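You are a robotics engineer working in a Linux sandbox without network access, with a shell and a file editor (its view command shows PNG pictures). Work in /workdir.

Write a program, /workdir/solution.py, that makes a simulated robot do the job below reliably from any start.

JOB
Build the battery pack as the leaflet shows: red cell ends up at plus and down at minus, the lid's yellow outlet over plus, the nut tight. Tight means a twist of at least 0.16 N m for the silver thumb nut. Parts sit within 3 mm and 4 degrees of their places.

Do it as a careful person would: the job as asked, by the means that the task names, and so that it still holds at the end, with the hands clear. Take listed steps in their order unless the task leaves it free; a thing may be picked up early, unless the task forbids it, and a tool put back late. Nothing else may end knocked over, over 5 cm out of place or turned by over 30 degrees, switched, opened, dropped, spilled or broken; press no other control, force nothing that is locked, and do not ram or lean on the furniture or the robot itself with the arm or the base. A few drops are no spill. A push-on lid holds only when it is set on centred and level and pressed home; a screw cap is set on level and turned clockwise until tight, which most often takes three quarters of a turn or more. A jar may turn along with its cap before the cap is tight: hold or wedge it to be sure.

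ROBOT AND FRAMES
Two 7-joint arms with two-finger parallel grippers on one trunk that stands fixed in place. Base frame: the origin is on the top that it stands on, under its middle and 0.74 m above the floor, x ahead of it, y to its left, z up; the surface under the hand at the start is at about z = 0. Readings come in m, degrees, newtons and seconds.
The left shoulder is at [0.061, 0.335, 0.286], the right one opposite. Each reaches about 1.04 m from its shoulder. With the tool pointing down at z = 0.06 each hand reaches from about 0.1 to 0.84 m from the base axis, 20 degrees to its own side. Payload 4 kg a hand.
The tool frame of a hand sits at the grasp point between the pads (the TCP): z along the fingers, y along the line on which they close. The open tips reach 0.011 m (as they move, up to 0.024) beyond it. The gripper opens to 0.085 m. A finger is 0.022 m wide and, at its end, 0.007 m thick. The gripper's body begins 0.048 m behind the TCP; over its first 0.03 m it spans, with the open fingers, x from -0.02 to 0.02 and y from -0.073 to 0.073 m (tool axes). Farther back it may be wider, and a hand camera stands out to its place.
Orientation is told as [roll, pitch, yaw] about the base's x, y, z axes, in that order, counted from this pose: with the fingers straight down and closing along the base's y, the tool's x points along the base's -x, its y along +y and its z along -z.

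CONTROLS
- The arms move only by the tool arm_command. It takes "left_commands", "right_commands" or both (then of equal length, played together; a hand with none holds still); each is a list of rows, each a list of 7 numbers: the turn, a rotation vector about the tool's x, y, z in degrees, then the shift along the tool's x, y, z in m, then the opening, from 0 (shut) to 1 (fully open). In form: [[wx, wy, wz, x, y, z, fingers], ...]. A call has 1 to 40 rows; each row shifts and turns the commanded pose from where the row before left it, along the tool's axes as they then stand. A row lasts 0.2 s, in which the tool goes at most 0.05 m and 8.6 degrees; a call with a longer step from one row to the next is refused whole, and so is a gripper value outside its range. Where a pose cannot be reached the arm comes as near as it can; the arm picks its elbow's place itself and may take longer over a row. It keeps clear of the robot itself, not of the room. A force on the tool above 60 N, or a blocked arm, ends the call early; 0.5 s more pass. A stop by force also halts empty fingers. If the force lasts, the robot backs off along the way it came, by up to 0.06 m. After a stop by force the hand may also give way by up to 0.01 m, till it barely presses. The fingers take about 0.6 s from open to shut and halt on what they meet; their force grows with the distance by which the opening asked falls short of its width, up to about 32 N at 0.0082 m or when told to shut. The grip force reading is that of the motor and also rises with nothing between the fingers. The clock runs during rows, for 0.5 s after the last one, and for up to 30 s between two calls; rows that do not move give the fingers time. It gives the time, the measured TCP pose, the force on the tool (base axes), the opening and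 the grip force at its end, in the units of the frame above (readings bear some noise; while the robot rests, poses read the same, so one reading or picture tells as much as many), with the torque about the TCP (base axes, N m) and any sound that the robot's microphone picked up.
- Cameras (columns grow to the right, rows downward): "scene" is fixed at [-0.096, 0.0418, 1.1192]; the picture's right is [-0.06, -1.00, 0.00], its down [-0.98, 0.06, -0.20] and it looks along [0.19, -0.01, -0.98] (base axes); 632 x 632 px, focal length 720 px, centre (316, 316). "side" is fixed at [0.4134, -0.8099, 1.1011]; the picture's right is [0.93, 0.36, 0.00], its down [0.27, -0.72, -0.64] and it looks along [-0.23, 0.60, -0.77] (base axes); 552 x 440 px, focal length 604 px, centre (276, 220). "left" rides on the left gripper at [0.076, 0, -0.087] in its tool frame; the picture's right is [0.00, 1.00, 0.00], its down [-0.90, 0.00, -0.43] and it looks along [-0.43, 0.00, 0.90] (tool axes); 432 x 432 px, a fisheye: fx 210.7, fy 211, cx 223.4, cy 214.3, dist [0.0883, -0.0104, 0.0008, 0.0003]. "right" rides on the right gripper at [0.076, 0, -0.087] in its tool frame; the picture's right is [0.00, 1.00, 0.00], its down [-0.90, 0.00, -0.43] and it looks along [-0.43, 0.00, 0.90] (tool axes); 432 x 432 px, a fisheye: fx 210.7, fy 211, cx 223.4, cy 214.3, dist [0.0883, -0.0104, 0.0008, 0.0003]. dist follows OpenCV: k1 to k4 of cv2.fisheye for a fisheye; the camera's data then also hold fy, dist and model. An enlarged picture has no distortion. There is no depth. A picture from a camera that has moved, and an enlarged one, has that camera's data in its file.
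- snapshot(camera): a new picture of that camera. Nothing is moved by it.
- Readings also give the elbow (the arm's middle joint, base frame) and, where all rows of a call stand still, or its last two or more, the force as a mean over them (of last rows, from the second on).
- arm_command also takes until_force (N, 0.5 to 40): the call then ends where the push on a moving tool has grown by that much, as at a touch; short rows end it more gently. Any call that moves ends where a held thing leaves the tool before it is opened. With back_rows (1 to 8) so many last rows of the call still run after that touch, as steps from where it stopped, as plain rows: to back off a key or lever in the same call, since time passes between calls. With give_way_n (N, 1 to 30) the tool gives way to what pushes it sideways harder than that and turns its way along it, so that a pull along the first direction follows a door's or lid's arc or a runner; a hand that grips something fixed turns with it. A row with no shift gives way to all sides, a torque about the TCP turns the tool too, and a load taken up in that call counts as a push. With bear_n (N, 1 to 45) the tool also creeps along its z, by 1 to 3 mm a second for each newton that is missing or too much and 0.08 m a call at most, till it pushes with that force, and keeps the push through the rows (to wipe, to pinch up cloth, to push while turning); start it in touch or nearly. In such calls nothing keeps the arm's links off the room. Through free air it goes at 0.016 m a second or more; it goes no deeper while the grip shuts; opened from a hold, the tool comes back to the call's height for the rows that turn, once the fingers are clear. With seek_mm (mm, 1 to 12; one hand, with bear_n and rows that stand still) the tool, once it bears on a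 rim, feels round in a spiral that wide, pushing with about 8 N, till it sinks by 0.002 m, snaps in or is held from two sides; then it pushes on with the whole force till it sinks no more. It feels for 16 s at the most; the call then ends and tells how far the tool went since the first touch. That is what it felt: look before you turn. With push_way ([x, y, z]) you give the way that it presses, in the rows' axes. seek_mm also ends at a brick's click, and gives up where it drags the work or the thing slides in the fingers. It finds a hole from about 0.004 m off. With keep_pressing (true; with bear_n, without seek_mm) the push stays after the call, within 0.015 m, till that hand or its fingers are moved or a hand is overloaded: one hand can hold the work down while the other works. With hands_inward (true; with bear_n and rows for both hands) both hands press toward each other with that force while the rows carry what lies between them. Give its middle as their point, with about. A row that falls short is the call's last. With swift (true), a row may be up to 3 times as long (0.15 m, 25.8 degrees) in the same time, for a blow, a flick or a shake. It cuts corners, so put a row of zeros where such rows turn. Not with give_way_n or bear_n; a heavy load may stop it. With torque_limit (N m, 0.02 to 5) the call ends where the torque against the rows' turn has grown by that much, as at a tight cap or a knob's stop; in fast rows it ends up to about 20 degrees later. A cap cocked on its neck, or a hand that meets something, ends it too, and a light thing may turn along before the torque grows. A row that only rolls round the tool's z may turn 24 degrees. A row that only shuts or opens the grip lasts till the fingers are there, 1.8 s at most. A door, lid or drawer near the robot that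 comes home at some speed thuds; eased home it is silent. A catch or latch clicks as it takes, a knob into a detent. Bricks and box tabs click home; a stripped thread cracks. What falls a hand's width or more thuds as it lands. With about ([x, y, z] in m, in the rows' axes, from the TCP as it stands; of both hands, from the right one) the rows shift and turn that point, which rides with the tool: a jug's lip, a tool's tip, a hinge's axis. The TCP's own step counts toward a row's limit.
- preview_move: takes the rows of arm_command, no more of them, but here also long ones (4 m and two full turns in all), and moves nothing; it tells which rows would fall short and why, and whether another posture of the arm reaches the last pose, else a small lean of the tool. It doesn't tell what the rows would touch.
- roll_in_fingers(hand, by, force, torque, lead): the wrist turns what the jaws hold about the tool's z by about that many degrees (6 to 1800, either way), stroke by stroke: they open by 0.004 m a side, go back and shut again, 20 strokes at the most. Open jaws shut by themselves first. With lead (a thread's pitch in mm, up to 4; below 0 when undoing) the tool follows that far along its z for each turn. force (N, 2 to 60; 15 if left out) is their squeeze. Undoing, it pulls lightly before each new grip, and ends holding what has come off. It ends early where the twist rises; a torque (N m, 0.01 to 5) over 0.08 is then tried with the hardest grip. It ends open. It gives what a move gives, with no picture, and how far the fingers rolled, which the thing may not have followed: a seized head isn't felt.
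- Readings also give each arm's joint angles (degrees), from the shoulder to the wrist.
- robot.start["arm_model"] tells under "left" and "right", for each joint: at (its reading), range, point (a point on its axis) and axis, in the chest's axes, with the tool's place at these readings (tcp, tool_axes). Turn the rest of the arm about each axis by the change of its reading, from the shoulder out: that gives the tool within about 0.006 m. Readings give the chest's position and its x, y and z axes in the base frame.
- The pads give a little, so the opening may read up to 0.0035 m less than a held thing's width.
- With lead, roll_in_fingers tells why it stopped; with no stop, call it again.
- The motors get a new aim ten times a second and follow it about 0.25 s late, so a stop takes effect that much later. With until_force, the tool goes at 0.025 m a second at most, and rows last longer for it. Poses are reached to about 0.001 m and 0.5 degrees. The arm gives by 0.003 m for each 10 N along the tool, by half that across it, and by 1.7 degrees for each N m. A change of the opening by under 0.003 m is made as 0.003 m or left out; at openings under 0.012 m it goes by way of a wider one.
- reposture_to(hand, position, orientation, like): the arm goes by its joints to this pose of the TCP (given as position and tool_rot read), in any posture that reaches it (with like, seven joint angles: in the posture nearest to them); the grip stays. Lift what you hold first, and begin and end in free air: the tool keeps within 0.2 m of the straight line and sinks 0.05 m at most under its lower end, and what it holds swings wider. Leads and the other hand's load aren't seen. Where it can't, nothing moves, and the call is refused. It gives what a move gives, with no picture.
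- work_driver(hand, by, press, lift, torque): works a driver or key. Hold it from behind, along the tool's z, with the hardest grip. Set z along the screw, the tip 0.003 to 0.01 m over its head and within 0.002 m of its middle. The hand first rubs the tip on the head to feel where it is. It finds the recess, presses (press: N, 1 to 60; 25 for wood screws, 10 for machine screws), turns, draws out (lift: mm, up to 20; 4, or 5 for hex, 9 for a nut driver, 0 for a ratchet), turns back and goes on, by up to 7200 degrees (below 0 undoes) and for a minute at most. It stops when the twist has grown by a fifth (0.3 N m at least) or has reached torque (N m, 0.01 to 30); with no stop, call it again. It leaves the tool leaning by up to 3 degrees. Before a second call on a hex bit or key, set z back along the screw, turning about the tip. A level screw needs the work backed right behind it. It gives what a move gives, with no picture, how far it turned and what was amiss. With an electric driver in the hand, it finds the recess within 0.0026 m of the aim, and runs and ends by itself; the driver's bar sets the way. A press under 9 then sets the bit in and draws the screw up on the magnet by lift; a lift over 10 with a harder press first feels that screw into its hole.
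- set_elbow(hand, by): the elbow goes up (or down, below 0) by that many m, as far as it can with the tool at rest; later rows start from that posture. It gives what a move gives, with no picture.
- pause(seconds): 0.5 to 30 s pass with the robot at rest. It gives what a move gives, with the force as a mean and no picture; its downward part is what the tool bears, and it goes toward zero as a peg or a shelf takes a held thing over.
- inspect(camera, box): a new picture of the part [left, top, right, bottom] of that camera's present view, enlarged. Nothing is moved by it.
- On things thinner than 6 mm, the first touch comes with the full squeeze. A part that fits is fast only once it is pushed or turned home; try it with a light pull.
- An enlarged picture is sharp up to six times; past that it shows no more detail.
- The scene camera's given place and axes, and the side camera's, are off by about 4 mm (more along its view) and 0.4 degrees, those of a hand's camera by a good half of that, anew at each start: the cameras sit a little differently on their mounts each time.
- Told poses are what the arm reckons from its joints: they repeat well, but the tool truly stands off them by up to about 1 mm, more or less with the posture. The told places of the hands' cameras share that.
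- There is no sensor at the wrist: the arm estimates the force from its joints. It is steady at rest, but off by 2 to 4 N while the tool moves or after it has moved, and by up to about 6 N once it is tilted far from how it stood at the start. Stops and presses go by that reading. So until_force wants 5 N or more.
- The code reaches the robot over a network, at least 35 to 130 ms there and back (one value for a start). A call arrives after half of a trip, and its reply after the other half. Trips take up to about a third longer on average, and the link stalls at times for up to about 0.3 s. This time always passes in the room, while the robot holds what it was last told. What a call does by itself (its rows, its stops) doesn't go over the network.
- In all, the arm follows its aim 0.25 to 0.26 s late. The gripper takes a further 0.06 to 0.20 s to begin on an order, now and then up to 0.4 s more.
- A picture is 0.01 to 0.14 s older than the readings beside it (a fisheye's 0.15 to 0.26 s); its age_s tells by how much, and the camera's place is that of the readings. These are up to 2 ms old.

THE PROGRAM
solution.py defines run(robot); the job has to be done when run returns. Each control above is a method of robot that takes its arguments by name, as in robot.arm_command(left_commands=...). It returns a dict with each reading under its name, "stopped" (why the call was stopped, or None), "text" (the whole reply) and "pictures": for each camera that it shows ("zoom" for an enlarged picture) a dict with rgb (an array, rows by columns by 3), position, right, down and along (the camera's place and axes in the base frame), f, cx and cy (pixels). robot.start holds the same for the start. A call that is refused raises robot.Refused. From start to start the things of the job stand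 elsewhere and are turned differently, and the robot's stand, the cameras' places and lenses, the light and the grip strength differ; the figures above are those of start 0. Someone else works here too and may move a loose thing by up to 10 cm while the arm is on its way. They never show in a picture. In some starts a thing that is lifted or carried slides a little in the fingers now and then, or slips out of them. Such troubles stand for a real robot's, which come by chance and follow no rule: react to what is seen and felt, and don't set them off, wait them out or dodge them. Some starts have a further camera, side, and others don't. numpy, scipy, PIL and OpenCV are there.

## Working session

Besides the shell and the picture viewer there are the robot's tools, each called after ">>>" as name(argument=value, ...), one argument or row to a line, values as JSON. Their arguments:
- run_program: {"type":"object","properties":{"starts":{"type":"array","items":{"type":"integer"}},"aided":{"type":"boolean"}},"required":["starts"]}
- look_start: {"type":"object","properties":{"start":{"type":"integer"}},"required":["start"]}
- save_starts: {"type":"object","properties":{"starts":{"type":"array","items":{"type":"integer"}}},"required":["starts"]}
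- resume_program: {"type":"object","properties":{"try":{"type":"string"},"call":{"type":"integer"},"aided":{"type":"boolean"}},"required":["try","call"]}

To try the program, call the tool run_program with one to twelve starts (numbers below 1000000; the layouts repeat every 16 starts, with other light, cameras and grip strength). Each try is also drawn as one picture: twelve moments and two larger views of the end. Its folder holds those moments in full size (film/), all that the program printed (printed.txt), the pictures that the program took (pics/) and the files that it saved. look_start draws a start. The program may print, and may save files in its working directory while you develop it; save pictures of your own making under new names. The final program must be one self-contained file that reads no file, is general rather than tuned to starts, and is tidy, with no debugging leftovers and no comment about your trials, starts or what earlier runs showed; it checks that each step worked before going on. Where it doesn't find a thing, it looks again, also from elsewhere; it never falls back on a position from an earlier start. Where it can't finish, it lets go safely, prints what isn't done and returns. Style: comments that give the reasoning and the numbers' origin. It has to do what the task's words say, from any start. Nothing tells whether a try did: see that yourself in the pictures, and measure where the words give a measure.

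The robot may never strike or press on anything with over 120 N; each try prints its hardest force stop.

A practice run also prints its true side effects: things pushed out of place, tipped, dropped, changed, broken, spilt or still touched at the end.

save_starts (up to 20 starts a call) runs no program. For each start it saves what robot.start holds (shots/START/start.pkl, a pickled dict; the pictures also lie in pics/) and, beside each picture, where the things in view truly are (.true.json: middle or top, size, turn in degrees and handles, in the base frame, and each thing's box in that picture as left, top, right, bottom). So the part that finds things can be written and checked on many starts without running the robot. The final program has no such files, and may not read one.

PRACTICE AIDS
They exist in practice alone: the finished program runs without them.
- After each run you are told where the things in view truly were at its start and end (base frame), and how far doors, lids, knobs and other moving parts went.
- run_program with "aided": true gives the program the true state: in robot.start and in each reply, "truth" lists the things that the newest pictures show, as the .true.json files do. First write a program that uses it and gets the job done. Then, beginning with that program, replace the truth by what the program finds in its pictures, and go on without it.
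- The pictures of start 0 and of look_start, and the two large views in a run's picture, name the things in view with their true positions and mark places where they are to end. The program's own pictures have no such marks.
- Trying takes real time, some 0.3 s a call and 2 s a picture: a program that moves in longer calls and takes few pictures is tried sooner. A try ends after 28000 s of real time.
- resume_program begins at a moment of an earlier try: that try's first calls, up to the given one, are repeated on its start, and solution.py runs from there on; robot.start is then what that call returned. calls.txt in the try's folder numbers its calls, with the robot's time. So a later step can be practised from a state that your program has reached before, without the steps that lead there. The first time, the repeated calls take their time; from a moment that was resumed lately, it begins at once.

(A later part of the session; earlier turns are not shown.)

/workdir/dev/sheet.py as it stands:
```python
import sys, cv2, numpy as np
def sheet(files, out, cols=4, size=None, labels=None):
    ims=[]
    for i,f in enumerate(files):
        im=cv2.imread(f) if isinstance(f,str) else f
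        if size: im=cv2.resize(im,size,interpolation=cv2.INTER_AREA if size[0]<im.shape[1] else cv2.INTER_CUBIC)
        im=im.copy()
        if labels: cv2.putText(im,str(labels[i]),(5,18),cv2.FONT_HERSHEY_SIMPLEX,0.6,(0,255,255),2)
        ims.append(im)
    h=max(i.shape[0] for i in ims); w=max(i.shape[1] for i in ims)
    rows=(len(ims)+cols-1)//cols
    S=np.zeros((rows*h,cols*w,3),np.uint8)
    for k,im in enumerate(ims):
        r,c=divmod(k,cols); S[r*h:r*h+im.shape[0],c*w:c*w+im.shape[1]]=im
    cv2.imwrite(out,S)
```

```bash
cd /workdir; cat dev/src/30_arm.py
```

```text
# ---------------------------------------------------------------------- arms

FINGERS_DOWN = np.diag([-1.0, 1, -1])
FULL_OPENING = 0.085
PAD_HALF = 0.011           # half the width of a finger
WRIST = 0.31               # from the TCP back to the wrist's middle, as in the arm's model
UPPER_ARM, FOREARM = 0.42, 0.315
CARRY_HEIGHT = 0.108       # hand and load travel above the post, the highest thing on the mat


class Setback(Exception):
    """A try at a step has come to nothing; the step is taken up anew."""


def tip_length(width):
    """How far the fingertips reach beyond the TCP at this opening."""
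    return np.interp(width, [0, 0.03, 0.045, 0.065, 0.085], [0.024, 0.023, 0.0215, 0.0175, 0.011])


def finger_boxes(width):
    """Tip, finger and links of either side, as (low, high) corners in the tool frame."""
    gap, tip = width / 2, tip_length(width)
    boxes = [((-PAD_HALF, gap, tip - 0.007), (PAD_HALF, gap + 0.0075, tip)),
             ((-PAD_HALF, gap, tip - 0.037), (PAD_HALF, gap + 0.015, tip - 0.007)),
             ((-0.0195, gap + 0.002, -0.048), (0.0195, gap + 0.031, tip - 0.033))]
    return boxes + [((x0, -y0, z0), (x1, -y1, z1)) for (x0, y0, z0), (x1, y1, z1) in boxes]


BODY_BOXES = [((-0.020, -0.068, -0.100), (0.020, 0.068, -0.048)),    # palm and knuckles
              ((-0.038, -0.040, -0.170), (0.038, 0.040, -0.080)),    # motor
              ((0.040, -0.016, -0.122), (0.096, 0.016, -0.080)),     # camera
              ((-0.056, -0.020, -0.122), (-0.030, 0.020, -0.083)),   # its plug
              ((0.030, -0.046, -0.168), (0.075, 0.046, -0.142)),     # the wrist's sensor
              ((-0.042, -0.042, -0.360), (0.042, 0.042, -0.170))]    # wrist


def skin(box, spacing, margin):
    """Points on a box's faces, each with the distance that it is to keep from things."""
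    lines = [np.linspace(a, b, 2 + int(abs(b - a) / spacing)) for a, b in zip(*box)]
    points = np.array(list(itertools.product(*lines)))
    points = points[(np.isclose(points, box[0]) | np.isclose(points, box[1])).any(1)]
    return np.c_[points, np.full(len(points), margin)]


BODY_SKIN = np.vstack([skin(box, 0.022, 0.005) for box in BODY_BOXES])


@functools.cache
def hand_skin(width):
    return np.vstack([skin(box, 0.009, 0.0005) for box in finger_boxes(width)] + [BODY_SKIN])


class Room:
    """What is in the way: boxes and upright cylinders, each as (pose, low, high, is round)."""

    def __init__(self, solids):
        low, high = (np.array([solid[i] for solid in solids], float) for i in (1, 2))
        self.inverse = inv(np.array([solid[0] for solid in solids]) @ pose((low + high) / 2))
        self.half = (high - low)[:, :, None] / 2
        self.is_round = np.array([solid[3] for solid in solids])

    def distance(self, points):
        """Each point's distance from the nearest solid; below 0 inside."""
        local = self.inverse[:, :3, :3] @ points.T + self.inverse[:, :3, 3:]
        radial = np.hypot(local[self.is_round, 0], local[self.is_round, 1])
        local[self.is_round, 0], local[self.is_round, 1] = radial, 0
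        excess = abs(local) - self.half
        return (norm(np.maximum(excess, 0), axis=1) + np.minimum(excess.max(1), 0)).min(0)

    def clearance(self, tool, outline):
        """The room to spare round the outline at this pose of the tool; below 0 where it does not fit."""
        points = carried(tool, outline[:, :3])
        if np.any(points[:, 2] < outline[:, 3]):
            return -1.0
        return (self.distance(points) - outline[:, 3]).min()


def solid(thing):
    return thing.pose, thing.model.low, thing.model.high, thing.model.is_round


def tool_pose(place, yaw, lean=np.zeros(3)):
    """Fingers down, turned by `yaw`, then leaned by a level rotation vector."""
    return pose(place, Rotation.from_rotvec(lean, degrees=True).as_matrix() @ turn(Z, yaw) @ FINGERS_DOWN)


def lean_of(tool):
    across = np.array([tool[1, 2], -tool[0, 2], 0])
    return unit(across) * np.degrees(np.arctan2(norm(across), -tool[2, 2]))


def yaw_of(tool):
    upright = tool[:3, :3] @ FINGERS_DOWN
    return np.degrees(np.arctan2(upright[1, 0] - upright[0, 1], upright[0, 0] + upright[1, 1]))


def straight(start, end, stride=0.03):
    """Poses from start to end, the short way, no further apart than a row may go."""
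    step = np.r_[end[:3, 3] - start[:3, 3], turn_vector(end[:3, :3] @ start[:3, :3].T)]
    count = int(max(norm(step[:3]) / stride, norm(step[3:]) / 8)) + 1
    return list(nudged(start, np.outer(np.arange(1, count + 1) / count, step)))


class Arm:
    """One arm, with the pose that it was last told (`aim`) and what it holds (`load`)."""

    def __init__(self, rig, side):
        self.rig, self.side = rig, side
        start = rig.robot.start
        self.shoulder = np.add(start["chest position"], start["arm_model"][side]["point"][1])
        self.aim, self.opening, self.ordered = self.tool, FULL_OPENING, FULL_OPENING
        self.load = None    # a Thing, with its pose in the tool frame
        self.shell = None   # the shell as this arm reckons it, once it has looked
        self.camera = Camera(rig.robot, side, self.blinds, self)

    def reading(self, name):
        return np.array(self.rig.readings[f"{self.side}_{name}"], float)

    @property
    def tool(self):
        rotation = Rotation.from_euler("xyz", self.reading("tool_rot"), degrees=True).as_matrix()
        return pose(self.reading("position"), rotation @ FINGERS_DOWN)

    def blinds(self):
        """The corners of the parts of the hand that its camera sees."""
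        boxes = finger_boxes(float(self.reading("grip_width"))) + [((-0.02, -0.068, -0.078), (0.02, 0.068, -0.048))]
        return [carried(self.tool, corners(*box)) for box in boxes]

    def outline(self):
        """Points on the hand and its load, in the tool frame."""
        points = hand_skin(round(self.opening, 3))
        return np.vstack([points, load_skin(self.load)]) if self.load else points

    # What the arm can reach. These are rough rules for choosing among many
    # poses; preview_move has the last word on those that are chosen.

    def wrist(self, tool):
        return tool[:3, 3] - WRIST * tool[:3, 2] - self.shoulder

    def twist(self, tool):
        """About how far the last joint is turned: 0 with the camera facing away from the shoulder."""
        return wrapped(180 + yaw_of(tool) - bearing(self.wrist(tool)))

    def strain(self, tool):
        """A cost for nearing the joints' ends; infinite beyond them."""
        wrist = self.wrist(tool)
        span, twist = norm(wrist), abs(self.twist(tool))
        if not 0.25 < span < 0.728 or norm(wrist[:2]) < 0.12 or twist > 165:
            return np.inf
        along = (span ** 2 + UPPER_ARM ** 2 - FOREARM ** 2) / (2 * span)
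        elbow = along * wrist / span + np.sqrt(UPPER_ARM ** 2 - along ** 2) * unit(Z - wrist * wrist[2] / span ** 2)
        if angle(wrist - elbow, tool[:3, 2]) > 112:
            return np.inf
        return (twist / 125) ** 4 + max(0, 0.28 - span, span - 0.69) * 30

    def rows(self, path):
        path = [self.aim, *path]
        moves = [inv(a) @ b for a, b in zip(path, path[1:])]
        order = self.ordered / FULL_OPENING
        return {f"{self.side}_commands": [[*map(float, turn_vector(move[:3, :3])), *map(float, move[:3, 3]), order]
                                          for move in moves]}

    def can_follow(self, path):
        """Whether the robot says that the path is in reach and clear of itself."""
        keep = np.linspace(0, len(path) - 1, min(len(path), 40)).round().astype(int)
        try:
            reply = self.rig.robot.preview_move(**self.rows([path[i] for i in keep]))
        except self.rig.robot.Refused:
            return False
        return "every row is in reach" in reply["text"]

    def hover(self, tool, room, outline):
        """The pose above this one at which the hand may travel."""
        lowest = carried(tool, outline[:, :3])[:, 2].min()
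        above = shifted(tool, max(0, CARRY_HEIGHT - lowest) * Z)
        while room.clearance(above, outline) < 0.006 and above[2, 3] < 0.4:
            above = shifted(above, 0.015 * Z)
        return above

    def crossing(self, start, end, arched):
        """Poses from start to end, straight or round the shoulder, that never wind the wrist past its end."""
        twist = self.twist(start)
        if start is self.aim or apart(start, self.aim) < 0.001:
            # Near half a turn only the joint's reading tells which way it is wound.
            joint = self.reading("joint angles")[6] * (1 if self.side == "right" else -1)
            twist = joint + wrapped(twist - joint) if abs(twist) > 120 and start[2, 2] < -0.9 else twist
        spin = self.twist(end) - twist + wrapped(bearing(self.wrist(end)) - bearing(self.wrist(start)))
        a, b = start[:3, 3] - self.shoulder, end[:3, 3] - self.shoulder
        sweep = wrapped(bearing(b) - bearing(a)) * arched
        b = turn(Z, -sweep) @ b
        leans = lean_of(start), lean_of(end)
        length = norm(b - a) + abs(np.radians(sweep)) * max(norm(a[:2]), norm(b[:2]))
        count = int(max(length / 0.03, (abs(spin) + norm(leans[1] - leans[0])) / 8)) + 1
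        return [tool_pose(self.shoulder + turn(Z, sweep * t) @ (a + (b - a) * t), yaw_of(start) + spin * t,
                          leans[0] + (leans[1] - leans[0]) * t) for t in np.arange(1, count + 1) / count]

    def routes(self, start, end, room, outline):
        """Ways from one pose in free air to another that touch nothing, the low ones first."""
        for height, arched in itertools.product((0, 0.22, 0.28, 0.36), (False, True)):
            a, b = (shifted(p, max(0, height - p[2, 3]) * Z) for p in (start, end))
            across = self.crossing(a, b, arched)
            if all(0.25 < norm(self.wrist(p)) < 0.73 and norm(self.wrist(p)[:2]) > 0.11
                   and room.clearance(p, outline) > 0.004 for p in across):
                yield straight(start, a) + across + straight(b, end)

    # Moving.

    def follow(self, path, **options):
        """Plays the path and returns why it was stopped, or None."""
        for first in range(0, len(path), 40):
            leg = path[first:first + 40]
            stopped = self.rig.call("arm_command", **self.rows(leg), **options)
            self.aim = self.tool if stopped else leg[-1]
            if self.load and self.reading("grip_width") < self.opening - 0.005:
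                name, self.load = self.load.model.name, None
                raise Setback(f"the {name} slipped out of the fingers")
            if stopped:
                return stopped
        return None

    def move(self, path):
        """Follows a path through free air and comes to rest at its end."""
        end = path[-1]
        for _ in range(3):
            # The arm lags by 0.25 s and the pictures by as much again.
            stopped = self.follow(path + [end] * 3)
            if stopped:
                raise Setback(f"the {self.side} arm was stopped: {stopped}")
            error = np.r_[self.tool[:3, 3] - end[:3, 3], turn_vector(self.tool[:3, :3] @ end[:3, :3].T)]
            if norm(error[:3]) < 0.0012 and norm(error[3:]) < 0.8:
                # Part of the error is chance and part has crept into the aim.
                self.aim = nudged(end, error / 2)
                return
            self.aim = self.tool
            if norm(error[:3]) > 0.02:
                break
            path = straight(self.aim, end)
        raise Setback(f"the {self.side} arm did not reach its goal")

    def travel(self, goal, room):
        """Goes to a pose in free air; tells whether there was a way."""
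        outline = self.outline()
        start = self.hover(self.aim, room, outline)
        for route in itertools.islice(self.routes(start, goal, room, outline), 4):
            path = straight(self.aim, start) + route
            if self.can_follow(path):
                self.move(path)
                return True
        return False

    def rise(self, room):
        self.move(straight(self.aim, self.hover(self.aim, room, self.outline()), 0.02))

    def lower(self, goal, force=9):
        """Goes down to the goal, gently, or till it meets something; tells whether it did meet."""
        met = self.follow(straight(self.aim, goal, 0.01), until_force=force) is not None
        if met:   # the aim stays on the way down
            self.aim = shifted(goal, (self.tool[2, 3] - goal[2, 3]) * Z)
        return met

    def set_fingers(self, width):
        if width > 0:
            self.load = None
        self.opening = self.ordered = min(width, FULL_OPENING)
        self.follow([self.aim] * 3)

    def grip(self, width):
        """Shuts the fingers; tells whether they stopped on something of that width."""
        self.set_fingers(0)
        self.opening = width
        return -0.004 < self.reading("grip_width") - width < 0.002


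def load_skin(load):
    points = skin((load.model.low, load.model.high), 0.02, 0.0)
    return np.c_[carried(load.pose, points[:, :3]), points[:, 3]]


class Rig:
    """The robot, with its latest readings."""

    def __init__(self, robot):
        self.robot, self.readings = robot, robot.start
        self.arms = [Arm(self, "right"), Arm(self, "left")]
        self.cameras = [Camera(robot, name, self.blinds) for name in ("scene", "side")
                        if name in robot.start["pictures"]]

    def blinds(self):
        """The corners of boxes that lie within the arms' links."""
        cube, boxes = corners([-0.03] * 3, [0.03] * 3), []
        for arm in self.arms:
            joints = [arm.shoulder * [1, 1, 0], arm.shoulder, arm.reading("elbow"),
                      *carried(arm.tool, [-WRIST * Z, -0.06 * Z])]
            boxes += [np.vstack([a + cube, b + cube]) for a, b in zip(joints, joints[1:])]
        return boxes

    def call(self, control, **arguments):
        self.readings = getattr(self.robot, control)(**arguments)
        return self.readings["stopped"]
```

```bash
cd /workdir; cat dev/src/40_bench.py dev/src/50_plan.py
```

```text
# --------------------------------------------------------------------- bench

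PARTS = (CELL, SPACER, LID, NUT)
THREAD = 0.006   # the nut is set on this far above its seat; the pitch is 1 mm

# Where each part ends, in the shell's frame, whose x points to the outer plus.
SEATS = [Thing(CELL, pose([x, 0, 0.009], resting(Z if k % 2 == 0 else -Z)), floor=SHELL_TOP)
         for k, x in enumerate(HOLES)]
SEATS += [Thing(SPACER, pose(0.0275 * Z)), Thing(LID, pose(0.045 * Z)), Thing(NUT, pose(0.0625 * Z))]

# The robot's own foot, the plate on it, its pole and the arms' bases.
ROBOT_SOLIDS = [(np.eye(4), (-0.052, -0.052, 0), (0.052, 0.052, 0.09), True),
                (np.eye(4), (-0.09, -0.02, 0.085), (0.08, 0.02, 0.106), False),
                (np.eye(4), (-0.03, -0.03, 0), (0.03, 0.03, 0.6), True),
                (pose([0.06, 0.33, 0]), (-0.06, -0.06, 0), (0.06, 0.06, 0.35), True),
                (pose([0.06, -0.33, 0]), (-0.06, -0.06, 0), (0.06, 0.06, 0.35), True)]


def seated_at(seat, shell):
    return Thing(seat.model, shell.pose @ seat.pose, floor=seat.floor)


class Bench:
    """What is believed to be where."""

    def __init__(self):
        self.shell, self.rack, self.leaflets = None, None, []
        self.loose = []     # parts that are not yet in the pack, with their matches as weights
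        self.filled = []    # seats
        self.mirages = []   # matches that a closer look did not bear out

    def open_seats(self, model):
        return [seat for seat in SEATS if seat.model is model and seat not in self.filled]

    def candidates(self, model):
        things = sorted((thing for thing in self.loose if thing.model is model), key=lambda t: -t.match)
        return things[:len(self.open_seats(model))]

    def is_complete(self):
        return bool(self.rack and self.leaflets) and all(
            len(self.candidates(model)) == len(self.open_seats(model)) for model in PARTS)

    def room(self, without=None):
        things = [self.rack, *self.leaflets, *self.loose]
        solids = list(ROBOT_SOLIDS)
        if self.shell:
            things += [self.shell] + [seated_at(seat, self.shell) for seat in self.filled]
            foot = pose(-SHELL_TOP * Z) @ self.shell.pose
            solids += [(foot, (-0.078, -0.026, 0), (0.078, 0.026, SHELL_FOOT), False),   # the plate
                       (foot, (-0.061, -0.019, 0), (0.061, 0.019, 0.012), False),        # its rim
                       (foot, (-0.005, -0.005, 0), (0.005, 0.005, POST_TOP), True)]
        if not self.leaflets:   # till one is seen, it may stand anywhere beyond the work
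            front = self.shell.place[0] + 0.2 if self.shell else 0.45
            solids.append((np.eye(4), (front + 0.05, -2, 0), (2, 2, 0.27), False))
        return Room(solids + [solid(thing) for thing in things if thing and thing is not without])

    def supports(self):
        """What a part may lie on or stand in: (thing, height of its top, depth of its holes)."""
        supports = [(self.shell, SHELL_TOP, 0.026)] + [(self.rack, RACK_TOP, 0.024)] * bool(self.rack)
        if len(self.filled) >= 4:
            top = 0.086 if len(self.filled) >= 6 else 0.078
            supports[0] = (self.shell, top, 0)
        return supports

    def is_plausible(self, thing, view):
        """Whether a match is in the work area and is no drawing, nor a glint on another thing."""
        x, y = thing.place[:2] - self.shell.place[:2]
        if abs(y) > 0.5 or not -0.4 < x < 0.4:
            return False
        seated = [seated_at(seat, self.shell) for seat in self.filled]
        if any(other.model is thing.model and clash(thing, other) for other in seated):
            return False
        covers = list(self.leaflets)
        if thing.model is NUT:
            covers += [other for other in self.loose + seated if other.model is CELL]
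        sight = thing.place + np.outer(np.arange(0.02, 0.4, 0.005), unit(view.eye - thing.place))
        return not covers or Room([solid(cover) for cover in covers]).distance(sight).min() > 0

    def note_leaflets(self, view):
        found = [thing for thing in detect_leaflets(view, self.shell) if thing.match > LEAFLET.least]
        self.leaflets = distinct(self.leaflets + found)

    def note(self, view, close=False):
        """Takes in all that the view shows; what it should show and doesn't loses weight."""
        racks = detect(view, RACK, expected=[self.rack.place] if self.rack else [], most=0 if close else 8)
        for rack in racks[:1]:
            whole = view.shows(carried(rack.pose, corners(RACK.low, RACK.high))).mean() > 0.8
            if rack.match > RACK.least and whole and self.is_plausible(rack, view):
                self.rack = rack
        for model in PARTS:
            if not self.open_seats(model):
                continue
            known = [thing for thing in self.loose if thing.model is model and view.shows(thing.place)[0]]
            found = detect(view, model, self.supports(), [thing.place for thing in known], most=5 if close else 10)
            for thing in found:
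                if not close and any(mirage.model is model and clash(thing, mirage) for mirage in self.mirages):
                    thing.match /= 2
            found = [thing for thing in found if thing.match > model.least and self.is_plausible(thing, view)]
            for thing in known:
                thing.match *= 0.6 if close else 0.8
            self.loose = [thing for thing in self.loose if thing.match > 0.15 and not any(
                thing.model is model and clash(thing, new) for new in found)] + found

    def forget(self, thing):
        self.loose = [other for other in self.loose if other is not thing]


# ------------------------------------------------------------------ planning
# A plan is one grip and the place to which it takes the part. The hand may
# lean about the line on which it closes, so one plan can turn a part by a
# quarter turn: gripped leaning one way, set down leaning the other.

LEANS = (0, 6, -6, 12, -12, 18, -18, 25, -25, 35, -35, 45, -45, 55, -55, 65, -65)
SIDE_GAP = 0.006   # between pad and part before the grip


@dataclasses.dataclass(eq=False)
class Plan:
    arm: Arm
    part: Thing
    grip: np.ndarray      # the tool's pose in the part's frame
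    width: float
    up: np.ndarray        # the part's direction that is to point up
    moves_left: int       # after this one; 0 if this one seats the part
    seat: Thing = None
    place: np.ndarray = None   # where the part's origin is to go
    across: float = 0.0        # the bearing of the tool's y there

    @property
    def tool(self):
        return self.part.pose @ self.grip

    @property
    def opening(self):
        return min(self.width + 2 * SIDE_GAP, FULL_OPENING)

    @property
    def load(self):
        return Thing(self.part.model, inv(self.grip))

    def release(self, load):
        """The tool's pose that brings the load, as it sits in the fingers, to its place."""
        rotation = resting(load.pose[:3, :3] @ self.up)
        rotation = turn(Z, self.across - bearing(rotation[:, 1])) @ rotation
        return pose(self.place - rotation @ load.place, rotation)


def seat_ups(seat):
    return [Z, -Z] if seat.model is SPACER else [seat.up]


def turns_needed(model, up, seats):
    """Quarter turns from resting with `up` up to the way that a seat takes it."""
    best = max(up @ wanted for seat in seats for wanted in seat_ups(seat))
    # A bar is too long to be gripped by its ends, so from its side it goes by way of its end.
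    on_side = not model.is_round and abs(up[1]) > 0.7
    return 0 if best > 0.85 else 2 if best < -0.5 or on_side else 1


def rest_height(model, up):
    if model.is_round and abs(up[2]) < 0.5:
        return model.high[0]
    return -(corners(model.low, model.high) @ up).min()


def holds(part):
    """Ways to pinch the part: (cost, closing direction, width, point between the pads)."""
    model, size = part.model, part.model.high - part.model.low
    if model.is_round:
        level = unit(np.cross(Z, part.up + 1e-6 * X))
        points = [(0, 0.0)]
        if model is CELL:   # near its top, if it stands, so that the fingers stay out of its hole
            points = [(0, 0.016 * np.sign(part.up[2]))] if abs(part.up[2]) > 0.7 else [(0, 0.0), (1, 0.018), (1, -0.018)]
        ways = [(cost, axis, size[0], z * Z) for cost, z in points
                for axis in turn(Z, np.arange(0.0, 180, 15)) @ level]
        ways.append((2, Z, size[2], (model.low + model.high) / 2))
    else:
        ways = [(40 * abs(x), Y, size[1], x * X) for x in (0, 0.02, -0.02, 0.04, -0.04)]
        ways += [(40 * abs(x), Z, -2 * model.low[2], x * X) for x in (0, 0.02, -0.02)]
    return [way for way in ways if abs(way[1] @ part.up) < 0.35]


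def shallower(grip, width, up, height):
    """The grip raised along `up` till the fingertips clear a surface `height` under the part's origin."""
    tips = [(x, y, tip_length(width)) for x in (-PAD_HALF, PAD_HALF) for y in (-width / 2 - 0.013, width / 2 + 0.013)]
    return shifted(grip, max(0, 0.002 - height - (carried(grip, tips) @ up).min()) * up)


def grips(part, seats):
    """All grips that get the part on, or at least elsewhere: (cost, grip, width, up, moves left)."""
    model = part.model
    turns = turns_needed(model, part.up, seats)
    underside = min(part.place[2], -(model.edges[:, :3] @ part.up).min()) if part.floor < 0 else 1.0
    for cost, axis, width, point in holds(part):
        if not model.is_round:
            ups = [up for up in (*np.eye(3), *-np.eye(3)) if abs(up @ axis) < 0.1]
        elif axis is Z:
            ups = [unit(part.up * [1, 1, 0])]
        else:
            ups = [Z, -Z, np.cross(axis, Z), np.cross(Z, axis)]
        ups = [(up, turns_needed(model, up, seats)) for up in ups]
        ups = [(up, left) for up, left in ups if left < turns or (left == turns and up @ part.up > 0.7)]
        down = unit(axis * (part.up @ axis) - part.up)
        for lean, z in zip(LEANS, turn(axis, np.array(LEANS, float)) @ down):
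            for (up, left), y in itertools.product(ups, (axis, -axis)):
                end_lean = angle(z, -up)
                if end_lean > 66:
                    continue
                # The tips pass 12 mm beyond the point, or as far as the table lets them.
                grip = pose(point + (0.012 - tip_length(width)) * z, np.c_[np.cross(y, z), y, z])
                grip = shallower(shallower(grip, width, part.up, underside), width, up, rest_height(model, up))
                x, _, depth = carried(inv(grip), point)
                hold = min(PAD_HALF - abs(x), tip_length(width) - depth)
                if hold < -0.002:
                    continue
                price = cost + (lean ** 2 + end_lean ** 2) / 900 + (abs(lean) + end_lean) / 20
                price += 800 * max(0, 0.003 - hold)
                yield price + 30 * (left + 1), grip, width, up, left + 1
                if left == 0 and model is not NUT and end_lean < 26:
                    yield price, grip, width, up, 0
                elif left == 0 and end_lean < 1:
                    # The wrist turns the nut, so it must be held straight, and
                    # high enough for the tips to stay off the lid.
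                    yield price, shallower(grip, width, up, rest_height(model, up) - 0.003), width, up, 0


def cramped(clearance):
    """A cost for passing close to other things; infinite where there is no room."""
    return np.inf if clearance < 0 else 4 * max(0, 1 - clearance / 0.012) ** 2


def pose_cost(arm, tool, room, opening):
    """The cost of going down to this pose; infinite if the hand cannot."""
    cost = arm.strain(tool) + arm.strain(shifted(tool, 0.11 * Z)) / 4
    for lift in (0, 0.025, 0.05):
        if cost < np.inf:
            cost += cramped(room.clearance(shifted(tool, lift * Z), hand_skin(round(opening, 3)))) / (1 + 80 * lift)
    return cost


def free_spots(arm, bench, room, model):
    """Points on the bare table, in easy reach and well away from everything, the best first."""
    x, y, _ = bench.shell.place
    spots = np.array([(a, b, 0.0) for a in np.arange(x - 0.16, x + 0.2, 0.02) for b in np.arange(y - 0.3, y + 0.31, 0.02)])
    space = np.minimum(room.distance(spots + 0.003 * Z), room.distance(spots + 0.09 * Z))
    radius = norm((spots - arm.shoulder)[:, :2], axis=1)
    cost = 60 * np.maximum(0, 0.11 - space) + 3 * norm(spots - bench.shell.place, axis=1) + 8 * abs(radius - 0.45)
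    chosen = []
    for i in np.argsort(cost):
        if (space[i] > model.high[0] + 0.03 and 0.28 < radius[i] < 0.66 and spots[i, 0] > 0.08
                and all(norm(spots[i] - spot) > 0.05 for _, spot in chosen)):
            chosen.append((cost[i], spots[i]))
    return chosen[:8]


def endings(plan, load, bench, room, spots):
    """The plan with each place to which it can take the load, as (cost, plan), the best first."""
    arm, model = plan.arm, load.model
    if plan.moves_left:
        places = [(cost, None, spot + rest_height(model, plan.up) * Z, across)
                  for cost, spot in spots for across in range(0, 360, 30)]
    else:
        # The fingers only find room on either side of the row.
        row = bearing(arm.shell.pose[:3, 0])
        places = [(0, seat, carried(arm.shell.pose, seat.place) + THREAD * (model is NUT) * Z, row + side)
                  for seat in bench.open_seats(model) if any(up @ plan.up > 0.9 for up in seat_ups(seat))
                  for side in (range(0, 360, 30) if model is NUT else (90, -90))]
    found = []
    for cost, seat, place, across in places:
        if len(found) >= 3 and plan.moves_left and cost > found[2][0]:
            break
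        ending = dataclasses.replace(plan, seat=seat, place=place, across=across)
        tool = ending.release(load)
        if seat and model is LID and (tool @ load.pose)[:3, 0] @ arm.shell.pose[:3, 0] < 0:
            continue
        if seat and model is NUT:   # leave the wrist room to turn clockwise
            cost += abs(arm.twist(tool) - 70) / 15
        cost += pose_cost(arm, tool, room, plan.opening)
        if cost < np.inf:
            found = sorted(found + [(cost, ending)], key=lambda pair: pair[0])
    return found[:3]


def plans(part, arms, bench):
    """Plans for the part, the best first. `arms` gives a cost for each arm that may be used.

    Only the plan at the head of the queue is checked for room and given its
    ending; it then queues again with its full cost.
    """
    room, itself = bench.room(without=part), Room([solid(part)])
    spots = {arm: free_spots(arm, bench, room, part.model) for arm in arms}
    tickets, queue, tried = itertools.count(), [], 0
    for cost, *details in grips(part, bench.open_seats(part.model)):
        queue += [(cost + price, next(tickets), Plan(arm, part, *details)) for arm, price in arms.items()]
    heapq.heapify(queue)
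    while queue and tried < 400:
        cost, _, plan = heapq.heappop(queue)
        if plan.place is not None:
            yield plan
            continue
        cost += pose_cost(plan.arm, plan.tool, room, plan.opening)
        if cost == np.inf or itself.distance(carried(plan.tool, BODY_SKIN[:, :3])).min() < 0.004:
            continue
        tried += plan.moves_left > 0
        for price, ending in endings(plan, plan.load, bench, room, spots[plan.arm])[:2]:
            heapq.heappush(queue, (cost + price, next(tickets), ending))


def is_feasible(plan, bench):
    """Whether the robot agrees that the arm can carry out the whole plan from where it is."""
    arm = plan.arm
    empty = hand_skin(round(plan.opening, 3))
    path, at = [], arm.aim
    for goal, room, outline in ((plan.tool, bench.room(), empty),
                                (plan.release(plan.load), bench.room(plan.part), np.vstack([empty, load_skin(plan.load)]))):
        start, end = arm.hover(at, room, outline), arm.hover(goal, room, outline)
        route = next(arm.routes(start, end, room, outline), None)
        if route is None:
            return False
        path += straight(at, start) + route + straight(end, goal)
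        at = goal
    return arm.can_follow(path)
```

View /workdir/start0/pics/000_scene.png

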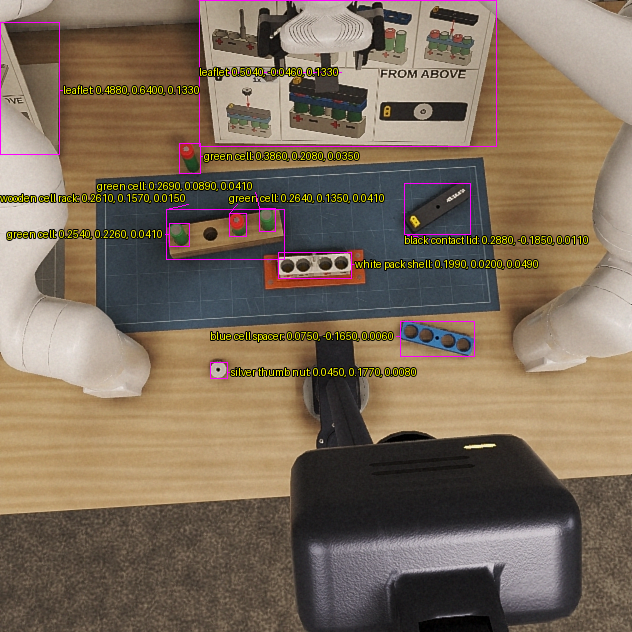

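```bash
cd /workdir; cat dev/t6.py; echo ------; cat dev/t5.py; echo -----; cat dev/t1.py; echo ----; cat dev/t2.py; ls runs runs/007*
```

```text
from t5 import *
d='runs/007_start5'
s,m,g=calib(d,['shell00','shell01','shell02']); ims=[]
if s.pose[1,0]<0: s.pose=s.pose@pose(rotation=turn(Z,180))
for name,mod,dz,up in[('cellin0',CELL,.027,1),('cellin1',CELL,.027,-1),('cellin2',CELL,.027,1),('spacerin',SPACER,.02,1),('lidin',LID,.0185,1),('nutin',NUT,.0185,1)]:
    v,tool,T=load(f'{d}/{name}',[],m,g); R=tool[:3,:3]
    guess=Thing(mod,tool@pose([0,0,dz],FINGERS_DOWN@turn(Z,180)@(np.eye(3) if up>0 else turn(X,180))))
    for off in([0,0,0,0,0,0],[.003,0,-.003,0,4,0]):
        gs=Thing(mod,nudged(guess.pose,np.array(off,float),R))
        f=search(v,gs,[.003,0,.003,0,4,0],R); t,_=fit(f,[v],[.002,.0003,.002,.4,3,.4],R,reach=.002)
        def show(t): L=inv(tool)@t.pose; return str(np.round(L[:3,3]*1000,2))+' ry %.1f rx %.1f'%(np.degrees(np.arcsin(-L[0,2]*up)),np.degrees(np.arcsin(L[1,2]*up)))
        print(name,round(f.match,2),show(f),'|',show(t))
    im=img(v); draw(im,v,t); ims.append(im)
for name,mod,z in[('spacerplaced',SPACER,.0615),('lidplaced',LID,.079),('end',NUT,.0965),('end',LID,.079)]:
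    v,tool,T=load(f'{d}/{name}',z,m,g)
    t,_=fit(Thing(mod,shifted(s.pose,(z-.034)*Z)),[v],[.0003,.0003,.003,0,1,1],reach=.003); t.match=v.layer(.001).rate(mod,t.pose[None])[0]
    print(name,round(t.match,2),np.round(t.place*1000,2),np.round(t.up,3)); im=img(v); draw(im,v,t); ims.append(im)
v,tool,T=load(f'{d}/spacerplaced',.06,m,g); im=img(v)
for k,x in enumerate(HOLES):
    for up in(1,-1):
        t,_=fit(Thing(CELL,s.pose@pose([x,0,.009],resting(up*Z)),floor=.067),[v],[.0003,.0003,.003,0,0,0]); t.match=v.layer(.001).rate(CELL,t.pose[None],t.floor)[0]; print(k,up,round(t.match,2),np.round(t.place*1000,1))
for k in(0,1):
    v,tool,T=load(f'{d}/cellon{k}',.05,m,g); r=detect(v,CELL); print([(round(float(t.match),2),np.round(t.up),np.round(t.place*1000,1)) for t in r]); im=img(v); draw(im,v,r[0]); ims.append(im)
sheet(ims,'view/a.png',4)
------
from t1 import *
NAMES={'cell':'green cell','spacer':'blue cell spacer','lid':'black contact lid','nut':'silver thumb nut','shell':'white pack shell','rack':'wooden cell rack','leaflet':'leaflet'}
def load(f,focus=None,mount=np.eye(4),gains=(1,1,1)):
    z,l,T=pickle.load(open(f+'.pkl','rb'))
    tool=pose(l['right_position'],Rotation.from_euler('xyz',l['right_tool_rot'],degrees=True).as_matrix()@FINGERS_DOWN)
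    boxes=finger_boxes(l['right_grip_width'])+[((-0.02, -0.068, -0.078), (0.02, 0.068, -0.048))]
    v=View(z,tool[:3,3],mount)
    if focus is None: focus=0.02
    if np.isscalar(focus): focus=v.at_height((216,216),focus)
    elif focus is not None and len(focus)==0: focus=tool[:3,3]
    return View(z,focus,mount,gains,[carried(tool,corners(*b)) for b in boxes]),tool,T
def img(v):
    im=np.clip(v.rgb,0,255).astype(np.uint8)[:,:,::-1].copy(); im[v.shown==0]=im[v.shown==0]//2+np.uint8([0,0,50]); return im
def calib(d,names):
    vs=[load(f'{d}/{n}',.034)[0] for n in names]
    sh=detect(vs[0],SHELL)[0]; g=vs[0].balance(sh)
    s,m=fit(sh,vs,[.01,.01,0,0,0,3],mount_doubt=[.002,.002,.002,.3,.3,.3],reach=.006)
    s,m=fit(s,vs,[.01,.01,0,0,0,3],mount_doubt=[.002,.002,.002,.3,.3,.3],reach=.004)
    print(d,names,round(sh.match,2),np.round(s.place*1000,2),round(bearing(s.pose[:3,0]),2),np.round(m[:3,3]*1000,2),np.round(turn_vector(m[:3,:3]),2))
    return s,m,g
if __name__=='__main__':
    ims=[]
    for d in('runs/005_start7','runs/005_start13'):
        for k in range(15):
            _,tool,_=load(f'{d}/shell%02d'%k); print((k,round(yaw_of(tool)),round(tool[2,3],2)),end='')
        print()
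        calib(d,['shell00','shell02','shell04']); calib(d,['shell01','shell03','shell08']); calib(d,['shell05','shell07','shell09']);calib(d,['shell00','shell02','shell04','shell11'])
        s,m,g=calib(d,['shell%02d'%k for k in range(15)])
        for mod in(SPACER,LID,NUT):
            for a in(90,180,270):
                v,tool,T=load(f'{d}/{mod.name}{a}',.01,m,g); r=detect(v,mod); t,_=fit(r[0],[v],[.01,.01,.0002,0,0,10*(not mod.is_round)])
                print(mod.name,a,[round(float(q.match),2) for q in r[:3]],np.round(r[0].up,1),np.round(r[0].place*1000,1),np.round(t.place*1000,2),round(bearing(t.pose[:3,0]),2))
                if a<270: im=img(v); draw(im,v,t); ims.append(im)
    sheet(ims,'view/a.png',4)
-----
import sys,glob,json,pickle,time; sys.path.insert(0,'/workdir/dev')
from prog import *
from sheet import sheet
def draw(im,view,t,col=(0,255,255),k=1):
    at=facing(t.model,t.pose,view.eye); e=t.model.edges
    P=carried(at,e[:,:3]); tw=view.eye-P
    vis=(np.maximum(*[(e[:,i:i+3]@at[:3,:3].T*tw).sum(1) for i in(6,9)])>0)&(P[:,2]>t.floor)
    for u,v in view.project(P[vis]): cv2.circle(im,(int(round((u+.5)*k-.5)),int(round((v+.5)*k-.5))),1,col,-1)
    u,v=view.project(t.place)[0]*k; cv2.putText(im,'%s %.2f'%(t.model.name[:2],t.match),(int(np.clip(u,0,im.shape[1]-70))+8,int(np.clip(v,15,im.shape[0]))),cv2.FONT_HERSHEY_SIMPLEX,.5,(255,0,255),2)
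def raw(view,model,most=12,grain=0.001):
    L=view.layer(grain); out=[]
    for px in L.seeds(model,most):
        best=None
        for up,h in model.rests:
            p=view.at_height(px,h)
            t=search(L,model,pose(p,resting(model,up)),0.15*(model.high-model.low).max())
            if best is None or t.match>best.match: best=t
        out.append(best)
    out.sort(key=lambda t:-t.match); keep=[]
    for t in out:
        if all(apart(t.pose,k.pose)>.015 for k in keep): keep.append(t)
    return keep
if __name__=='__main__':
    ims=[]
    for n in sys.argv[1:]:
        s=pickle.load(open(f'shots/{n}/start.pkl','rb')); pic=s['pictures']['scene']
        v=View(pic,[0.3,-0.1,0]); v=View(pic,v.at_height((316,316),0)); im=cv2.resize(pic['rgb'][:,:,::-1],None,fx=1.5,fy=1.5).copy()
        for m in (SHELL,LEAFLET,RACK,CELL,SPACER,LID,NUT):
            t0=time.time(); r=raw(v,m,grain=.004 if m is LEAFLET else .001)
            print(n,m.name,'%.1fs'%(time.time()-t0),[round(float(t.match),2) for t in r[:7]])
            for t in r[:{'cell':5,'leaflet':2}.get(m.name,1)]:
                if t.match>.2: draw(im,v,t,k=1.5)
        ims.append(im)
    sheet(ims,'view/a.png',2)
----
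import sys,glob,json,pickle,time; sys.path.insert(0,'/workdir/dev')
from t1 import *
NAMES={'cell':'green cell','spacer':'blue cell spacer','lid':'black contact lid','nut':'silver thumb nut','shell':'white pack shell','rack':'wooden cell rack','leaflet':'leaflet'}
cam=sys.argv[1]; st={k:([],[]) for k in NAMES}
for d in sorted(glob.glob('shots/*'),key=lambda s:int(s.split('/')[1])):
    n=d.split('/')[1]; s=pickle.load(open(d+'/start.pkl','rb'))
    try: T=json.load(open(d+f'/pics/000_{cam}.true.json'))['things']
    except: continue
    pic=s['pictures'][cam]; v=View(pic,[.3,-.1,0]); f=v.at_height((pic['cx'],pic['cy']),0); v=View(pic,f)
    sh=detect(v,SHELL)
    if not sh or sh[0].match<.4: print(n,'no shell',[t.match for t in sh[:2]]); continue
    v=View(pic,sh[0].place,gains=v.balance(sh[0]))
    R={'shell':sh,'rack':detect(v,RACK),'leaflet':detect_leaflets(v,sh[0])}
    sup=[(sh[0],.034,.026),(R['rack'][0],.03,.024)]
    for m in (CELL,SPACER,LID,NUT): R[m.name]=detect(v,m,sup)
    for k,r in R.items():
        tr=[t for t in T if t['name']==NAMES[k] and (k!='leaflet' or abs(t['centre'][1]-sh[0].place[1])<.3)]; used=set()
        for t in tr:
            c=[q for q in r if norm(q.place[:2]-t['centre'][:2])<(.03 if k=='leaflet' else .018)]
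            st[k][0].append((round(float(c[0].match),2) if c else 0,n)); used|={id(q) for q in c}
            if c and k in('cell','lid','nut','spacer') and abs(c[0].up[2]-np.cos(np.radians(t['tilt'])))>.1: print(n,k,'wrong pose',np.round(c[0].up,1),t['tilt'],c[0].match)
        fp=[q for q in r if id(q) not in used and abs(q.place[1]-sh[0].place[1])<.4 and -.05<q.place[0]<.65]
        if fp: st[k][1].append((round(float(fp[0].match),2),n,np.round(fp[0].place[:2],2).tolist()))
for k,(a,b) in st.items():
    a.sort(); b.sort(reverse=True); print(k,'true',len(a),'med',a[len(a)//2][0],a[:7],'\n    false',b[:5])
runs:
002_start15
003_start2
004_start15
005_start13
005_start7
006_start13
007_start5
008_start5
009_start5
010_start21

runs/007_start5:
calls.txt
cellin0.pkl
cellin1.pkl
cellin2.pkl
cellin3.pkl
cellon0.pkl
cellon1.pkl
cellon2.pkl
cellon3.pkl
end.pkl
film
film.png
lidin.pkl
lidplaced.pkl
nutin.pkl
pics
printed.txt
shell00.pkl
shell01.pkl
shell02.pkl
solution.py
spacerin.pkl
spacerplaced.pkl
```

```bash
cd /workdir; cat runs/007_start5/solution.py | tail -120; echo; echo ======; tail -60 runs/009_start5/solution.py; cat runs/009_start5/printed.txt | head -80
```

```text
import sys; sys.path.insert(0,'/workdir/dev')
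from xlib import *
def run(robot):
    L=Y(robot,'left'); L.go([0.35,0.45,0.35])
    x=Y(robot); x.last=L.last
    def things(n):
        x.snap('scene'); return [t for t in x.truth if t['name']==n]
    c=np.array(things('white pack shell')[0]['centre'])
    x.go([c[0],c[1],0.25],-90)
    for k,yaw in enumerate((-180,-90,0)):
        x.go([c[0],c[1],0.12],yaw,extra=4); x.zoomp([c[0],c[1],0.034],0.075,'shell%02d'%k)
    def down(p,yaw,f=8):
        x.go(p,yaw,step=0.005,until_force=f); x.rep('down')
    for k,(dy,tilt) in enumerate(((0.042,0),(0.0175,180),(-0.0175,0),(-0.042,180))):
        t=[t for t in things('green cell') if abs(t['tilt']-tilt)<5 and np.hypot(t['centre'][0]-c[0],(t['centre'][1]-c[1])/4)>0.012][0]
        q=np.array(t['centre']); top=q[2]+0.035
        x.go([*x.pose()[0][:2],0.18]); x.g=0.55
        x.go([q[0],q[1],0.18],-90); x.go([q[0],q[1],0.125],-90,extra=4); x.zoomp([q[0],q[1],top-0.02],0.04,'cellon%d'%k)
        x.go([q[0],q[1],top-0.008],-90,step=0.02); x.grip(0)
        x.go([q[0],q[1],0.18],-90,step=0.025); x.go([c[0],c[1]+dy,0.18],-90)
        x.go([c[0],c[1]+dy,0.105],-90,step=0.025,extra=4); p,R=x.pose(); x.zoomp(p+[0,0,-0.02],0.045,'cellin%d'%k)
        down([c[0],c[1]+dy,0.06],-90); x.grip(0.45)
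        x.go([c[0],c[1]+dy,0.13],-90,step=0.025)
    for n,zs in (('blue cell spacer',0.07),('black contact lid',0.08)):
        t=things(n)[0]; q=np.array(t['centre']); yaw=t['yaw']; 
        if n[2]=='u': yaw=-90+(yaw+90+90)%180-90
        else: yaw=-(-yaw%360)
        x.go([*x.pose()[0][:2],0.16]); x.g=0.55
        x.go([q[0],q[1],0.16],yaw); x.go([q[0],q[1],0.0255],yaw,step=0.025); x.grip(0)
        x.go([q[0],q[1],0.16],yaw,step=0.025); x.go([c[0],c[1],0.16],-90)
        x.go([c[0],c[1],0.125],-90,step=0.025,extra=4); p,R=x.pose(); x.zoomp(p+[0,0.015,-0.015],0.065,n.split()[-1]+'in')
        down([c[0],c[1],zs],-90); x.grip(0.5)
        x.go([c[0],c[1],0.14],-90,step=0.025,extra=4); x.zoomp(c+[0,0,0.03],0.07,n.split()[-1]+'placed')
        print(things(n))
    t=things('silver thumb nut')[0]; q=np.array(t['centre'])
    x.go([q[0],q[1],0.16],-180); x.go([q[0],q[1],0.028],-180,step=0.025); x.grip(0)
    x.go([q[0],q[1],0.16],-180,step=0.025); x.go([c[0],c[1],0.16],-180)
    x.go([c[0],c[1],0.13],-180,step=0.025,extra=4); p,R=x.pose(); x.zoomp(p+[0,0,-0.02],0.03,'nutin')
    down([c[0],c[1],0.11],-180,6)
    print(things('silver thumb nut'))
    for i in range(3):
        r=robot.roll_in_fingers(hand='right',by=1440,force=20,torque=0.25,lead=1.0); x.last=r; x.cp=None
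        print([l for l in r['text'].split('\n') if not l.startswith(('left','chest'))]); print(things('silver thumb nut'))
        break
    x.g=0.6; x.cmd([[0,0,0,0,0,0,.6]]+[[0,0,0,0,0,-0.02,.6]]*3)
    x.cp=None; x.zoomp(c+[0,0,0.03],0.07,'end')

======
import sys; sys.path.insert(0,'/workdir/dev')
from xlib import *
def run(robot):
    x=Y(robot)
    def things(n):
        x.snap('scene'); return [(t['yaw'],t['foot_top_z']) for t in x.truth if t['name']==n]
    def T():
        v=[]
        for i in range(3): x.pause(0.5); v.append(x.last['right_wrist_torque'][2])
        return v
    x.cmd([[0,0,0,0,0,0,.44]]*2); print('open',T())
    for rep in range(2):
        x.grip(0,3); print('shut',T(),things('silver thumb nut'))
        for i in range(7 if rep==0 else 8):
            r=x.cmd([[0,0,1.0 if rep==0 else 5,0,0,0,0]]); print(r['right_tool_rot'][2],T(),things('silver thumb nut'),r['stopped'],[l for l in r['text'].split('\n') if 'sound' in l or 'hear' in l])
        x.grip(0.44,3); print('open',T(),things('silver thumb nut'))
open [-0.23, -0.23, -0.24]
grip t 342.1 [0.2993, -0.0803, 0.114] [-0.7, 0.5, 179.4] F [-2.3, 0.2, -0.5] T [-0.1, -0.17, -0.22] w 0.0244 24.2 q [58.5, 21.9, 16.2, 122.5, -10.4, 36.0, -35.6] 
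shut [-0.2, -0.22, -0.21] [(-132.0, [0.086, 0.102])]
178.7 [-0.11, -0.19, -0.22] [(-133.0, [0.086, 0.102])] None []
177.8 [-0.13, -0.14, -0.14] [(-134.0, [0.086, 0.102])] None []
176.9 [-0.17, -0.2, -0.19] [(-135.0, [0.086, 0.102])] None []
175.9 [-0.14, -0.17, -0.17] [(-136.0, [0.086, 0.102])] None []
175.1 [-0.13, -0.15, -0.17] [(-137.0, [0.086, 0.102])] None []
174.0 [-0.15, -0.18, -0.19] [(-138.0, [0.086, 0.102])] None []
172.8 [-0.15, -0.18, -0.18] [(-139.0, [0.086, 0.102])] None []
grip t 378.2 [0.2993, -0.0802, 0.114] [-0.6, 0.5, 172.5] F [-2.5, 0.2, 0.9] T [-0.07, -0.26, -0.3] w 0.0376 0.0 q [60.1, 22.0, 18.1, 122.6, -11.4, 36.1, -41.6] 
open [-0.3, -0.29, -0.29] [(-139.0, [0.086, 0.102])]
grip t 383.3 [0.2993, -0.0802, 0.114] [-0.6, 0.5, 172.5] F [-2.6, 0.3, 1.0] T [-0.09, -0.28, -0.26] w 0.0244 23.4 q [60.1, 22.0, 18.1, 122.6, -11.4, 36.1, -41.6] 
shut [-0.27, -0.29, -0.27] [(-139.0, [0.086, 0.102])]
168.0 [-0.1, -0.16, -0.17] [(-144.0, [0.086, 0.102])] None []
162.9 [-0.06, -0.11, -0.13] [(-145.0, [0.086, 0.102])] None []
157.8 [-0.02, -0.03, -0.03] [(-146.0, [0.086, 0.102])] None []
152.8 [-0.03, 0.0, -0.03] [(-146.0, [0.086, 0.102])] None []
147.7 [-0.17, -0.16, -0.15] [(-146.0, [0.086, 0.102])] None []
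142.6 [-0.15, -0.13, -0.15] [(-146.0, [0.086, 0.102])] None []
137.9 [-0.15, -0.15, -0.18] [(-146.0, [0.086, 0.102])] None []
133.2 [0.0, -0.03, -0.06] [(-149.0, [0.086, 0.102])] None []
grip t 423.8 [0.2993, -0.0806, 0.1139] [-1.2, -0.3, 132.5] F [-0.6, -1.1, 0.0] T [0.19, -0.1, -0.21] w 0.0376 0.0 q [67.6, 22.7, 28.3, 123.2, -18.4, 36.8, -74.0] 
open [-0.26, -0.22, -0.22] [(-148.0, [0.086, 0.102])]
```

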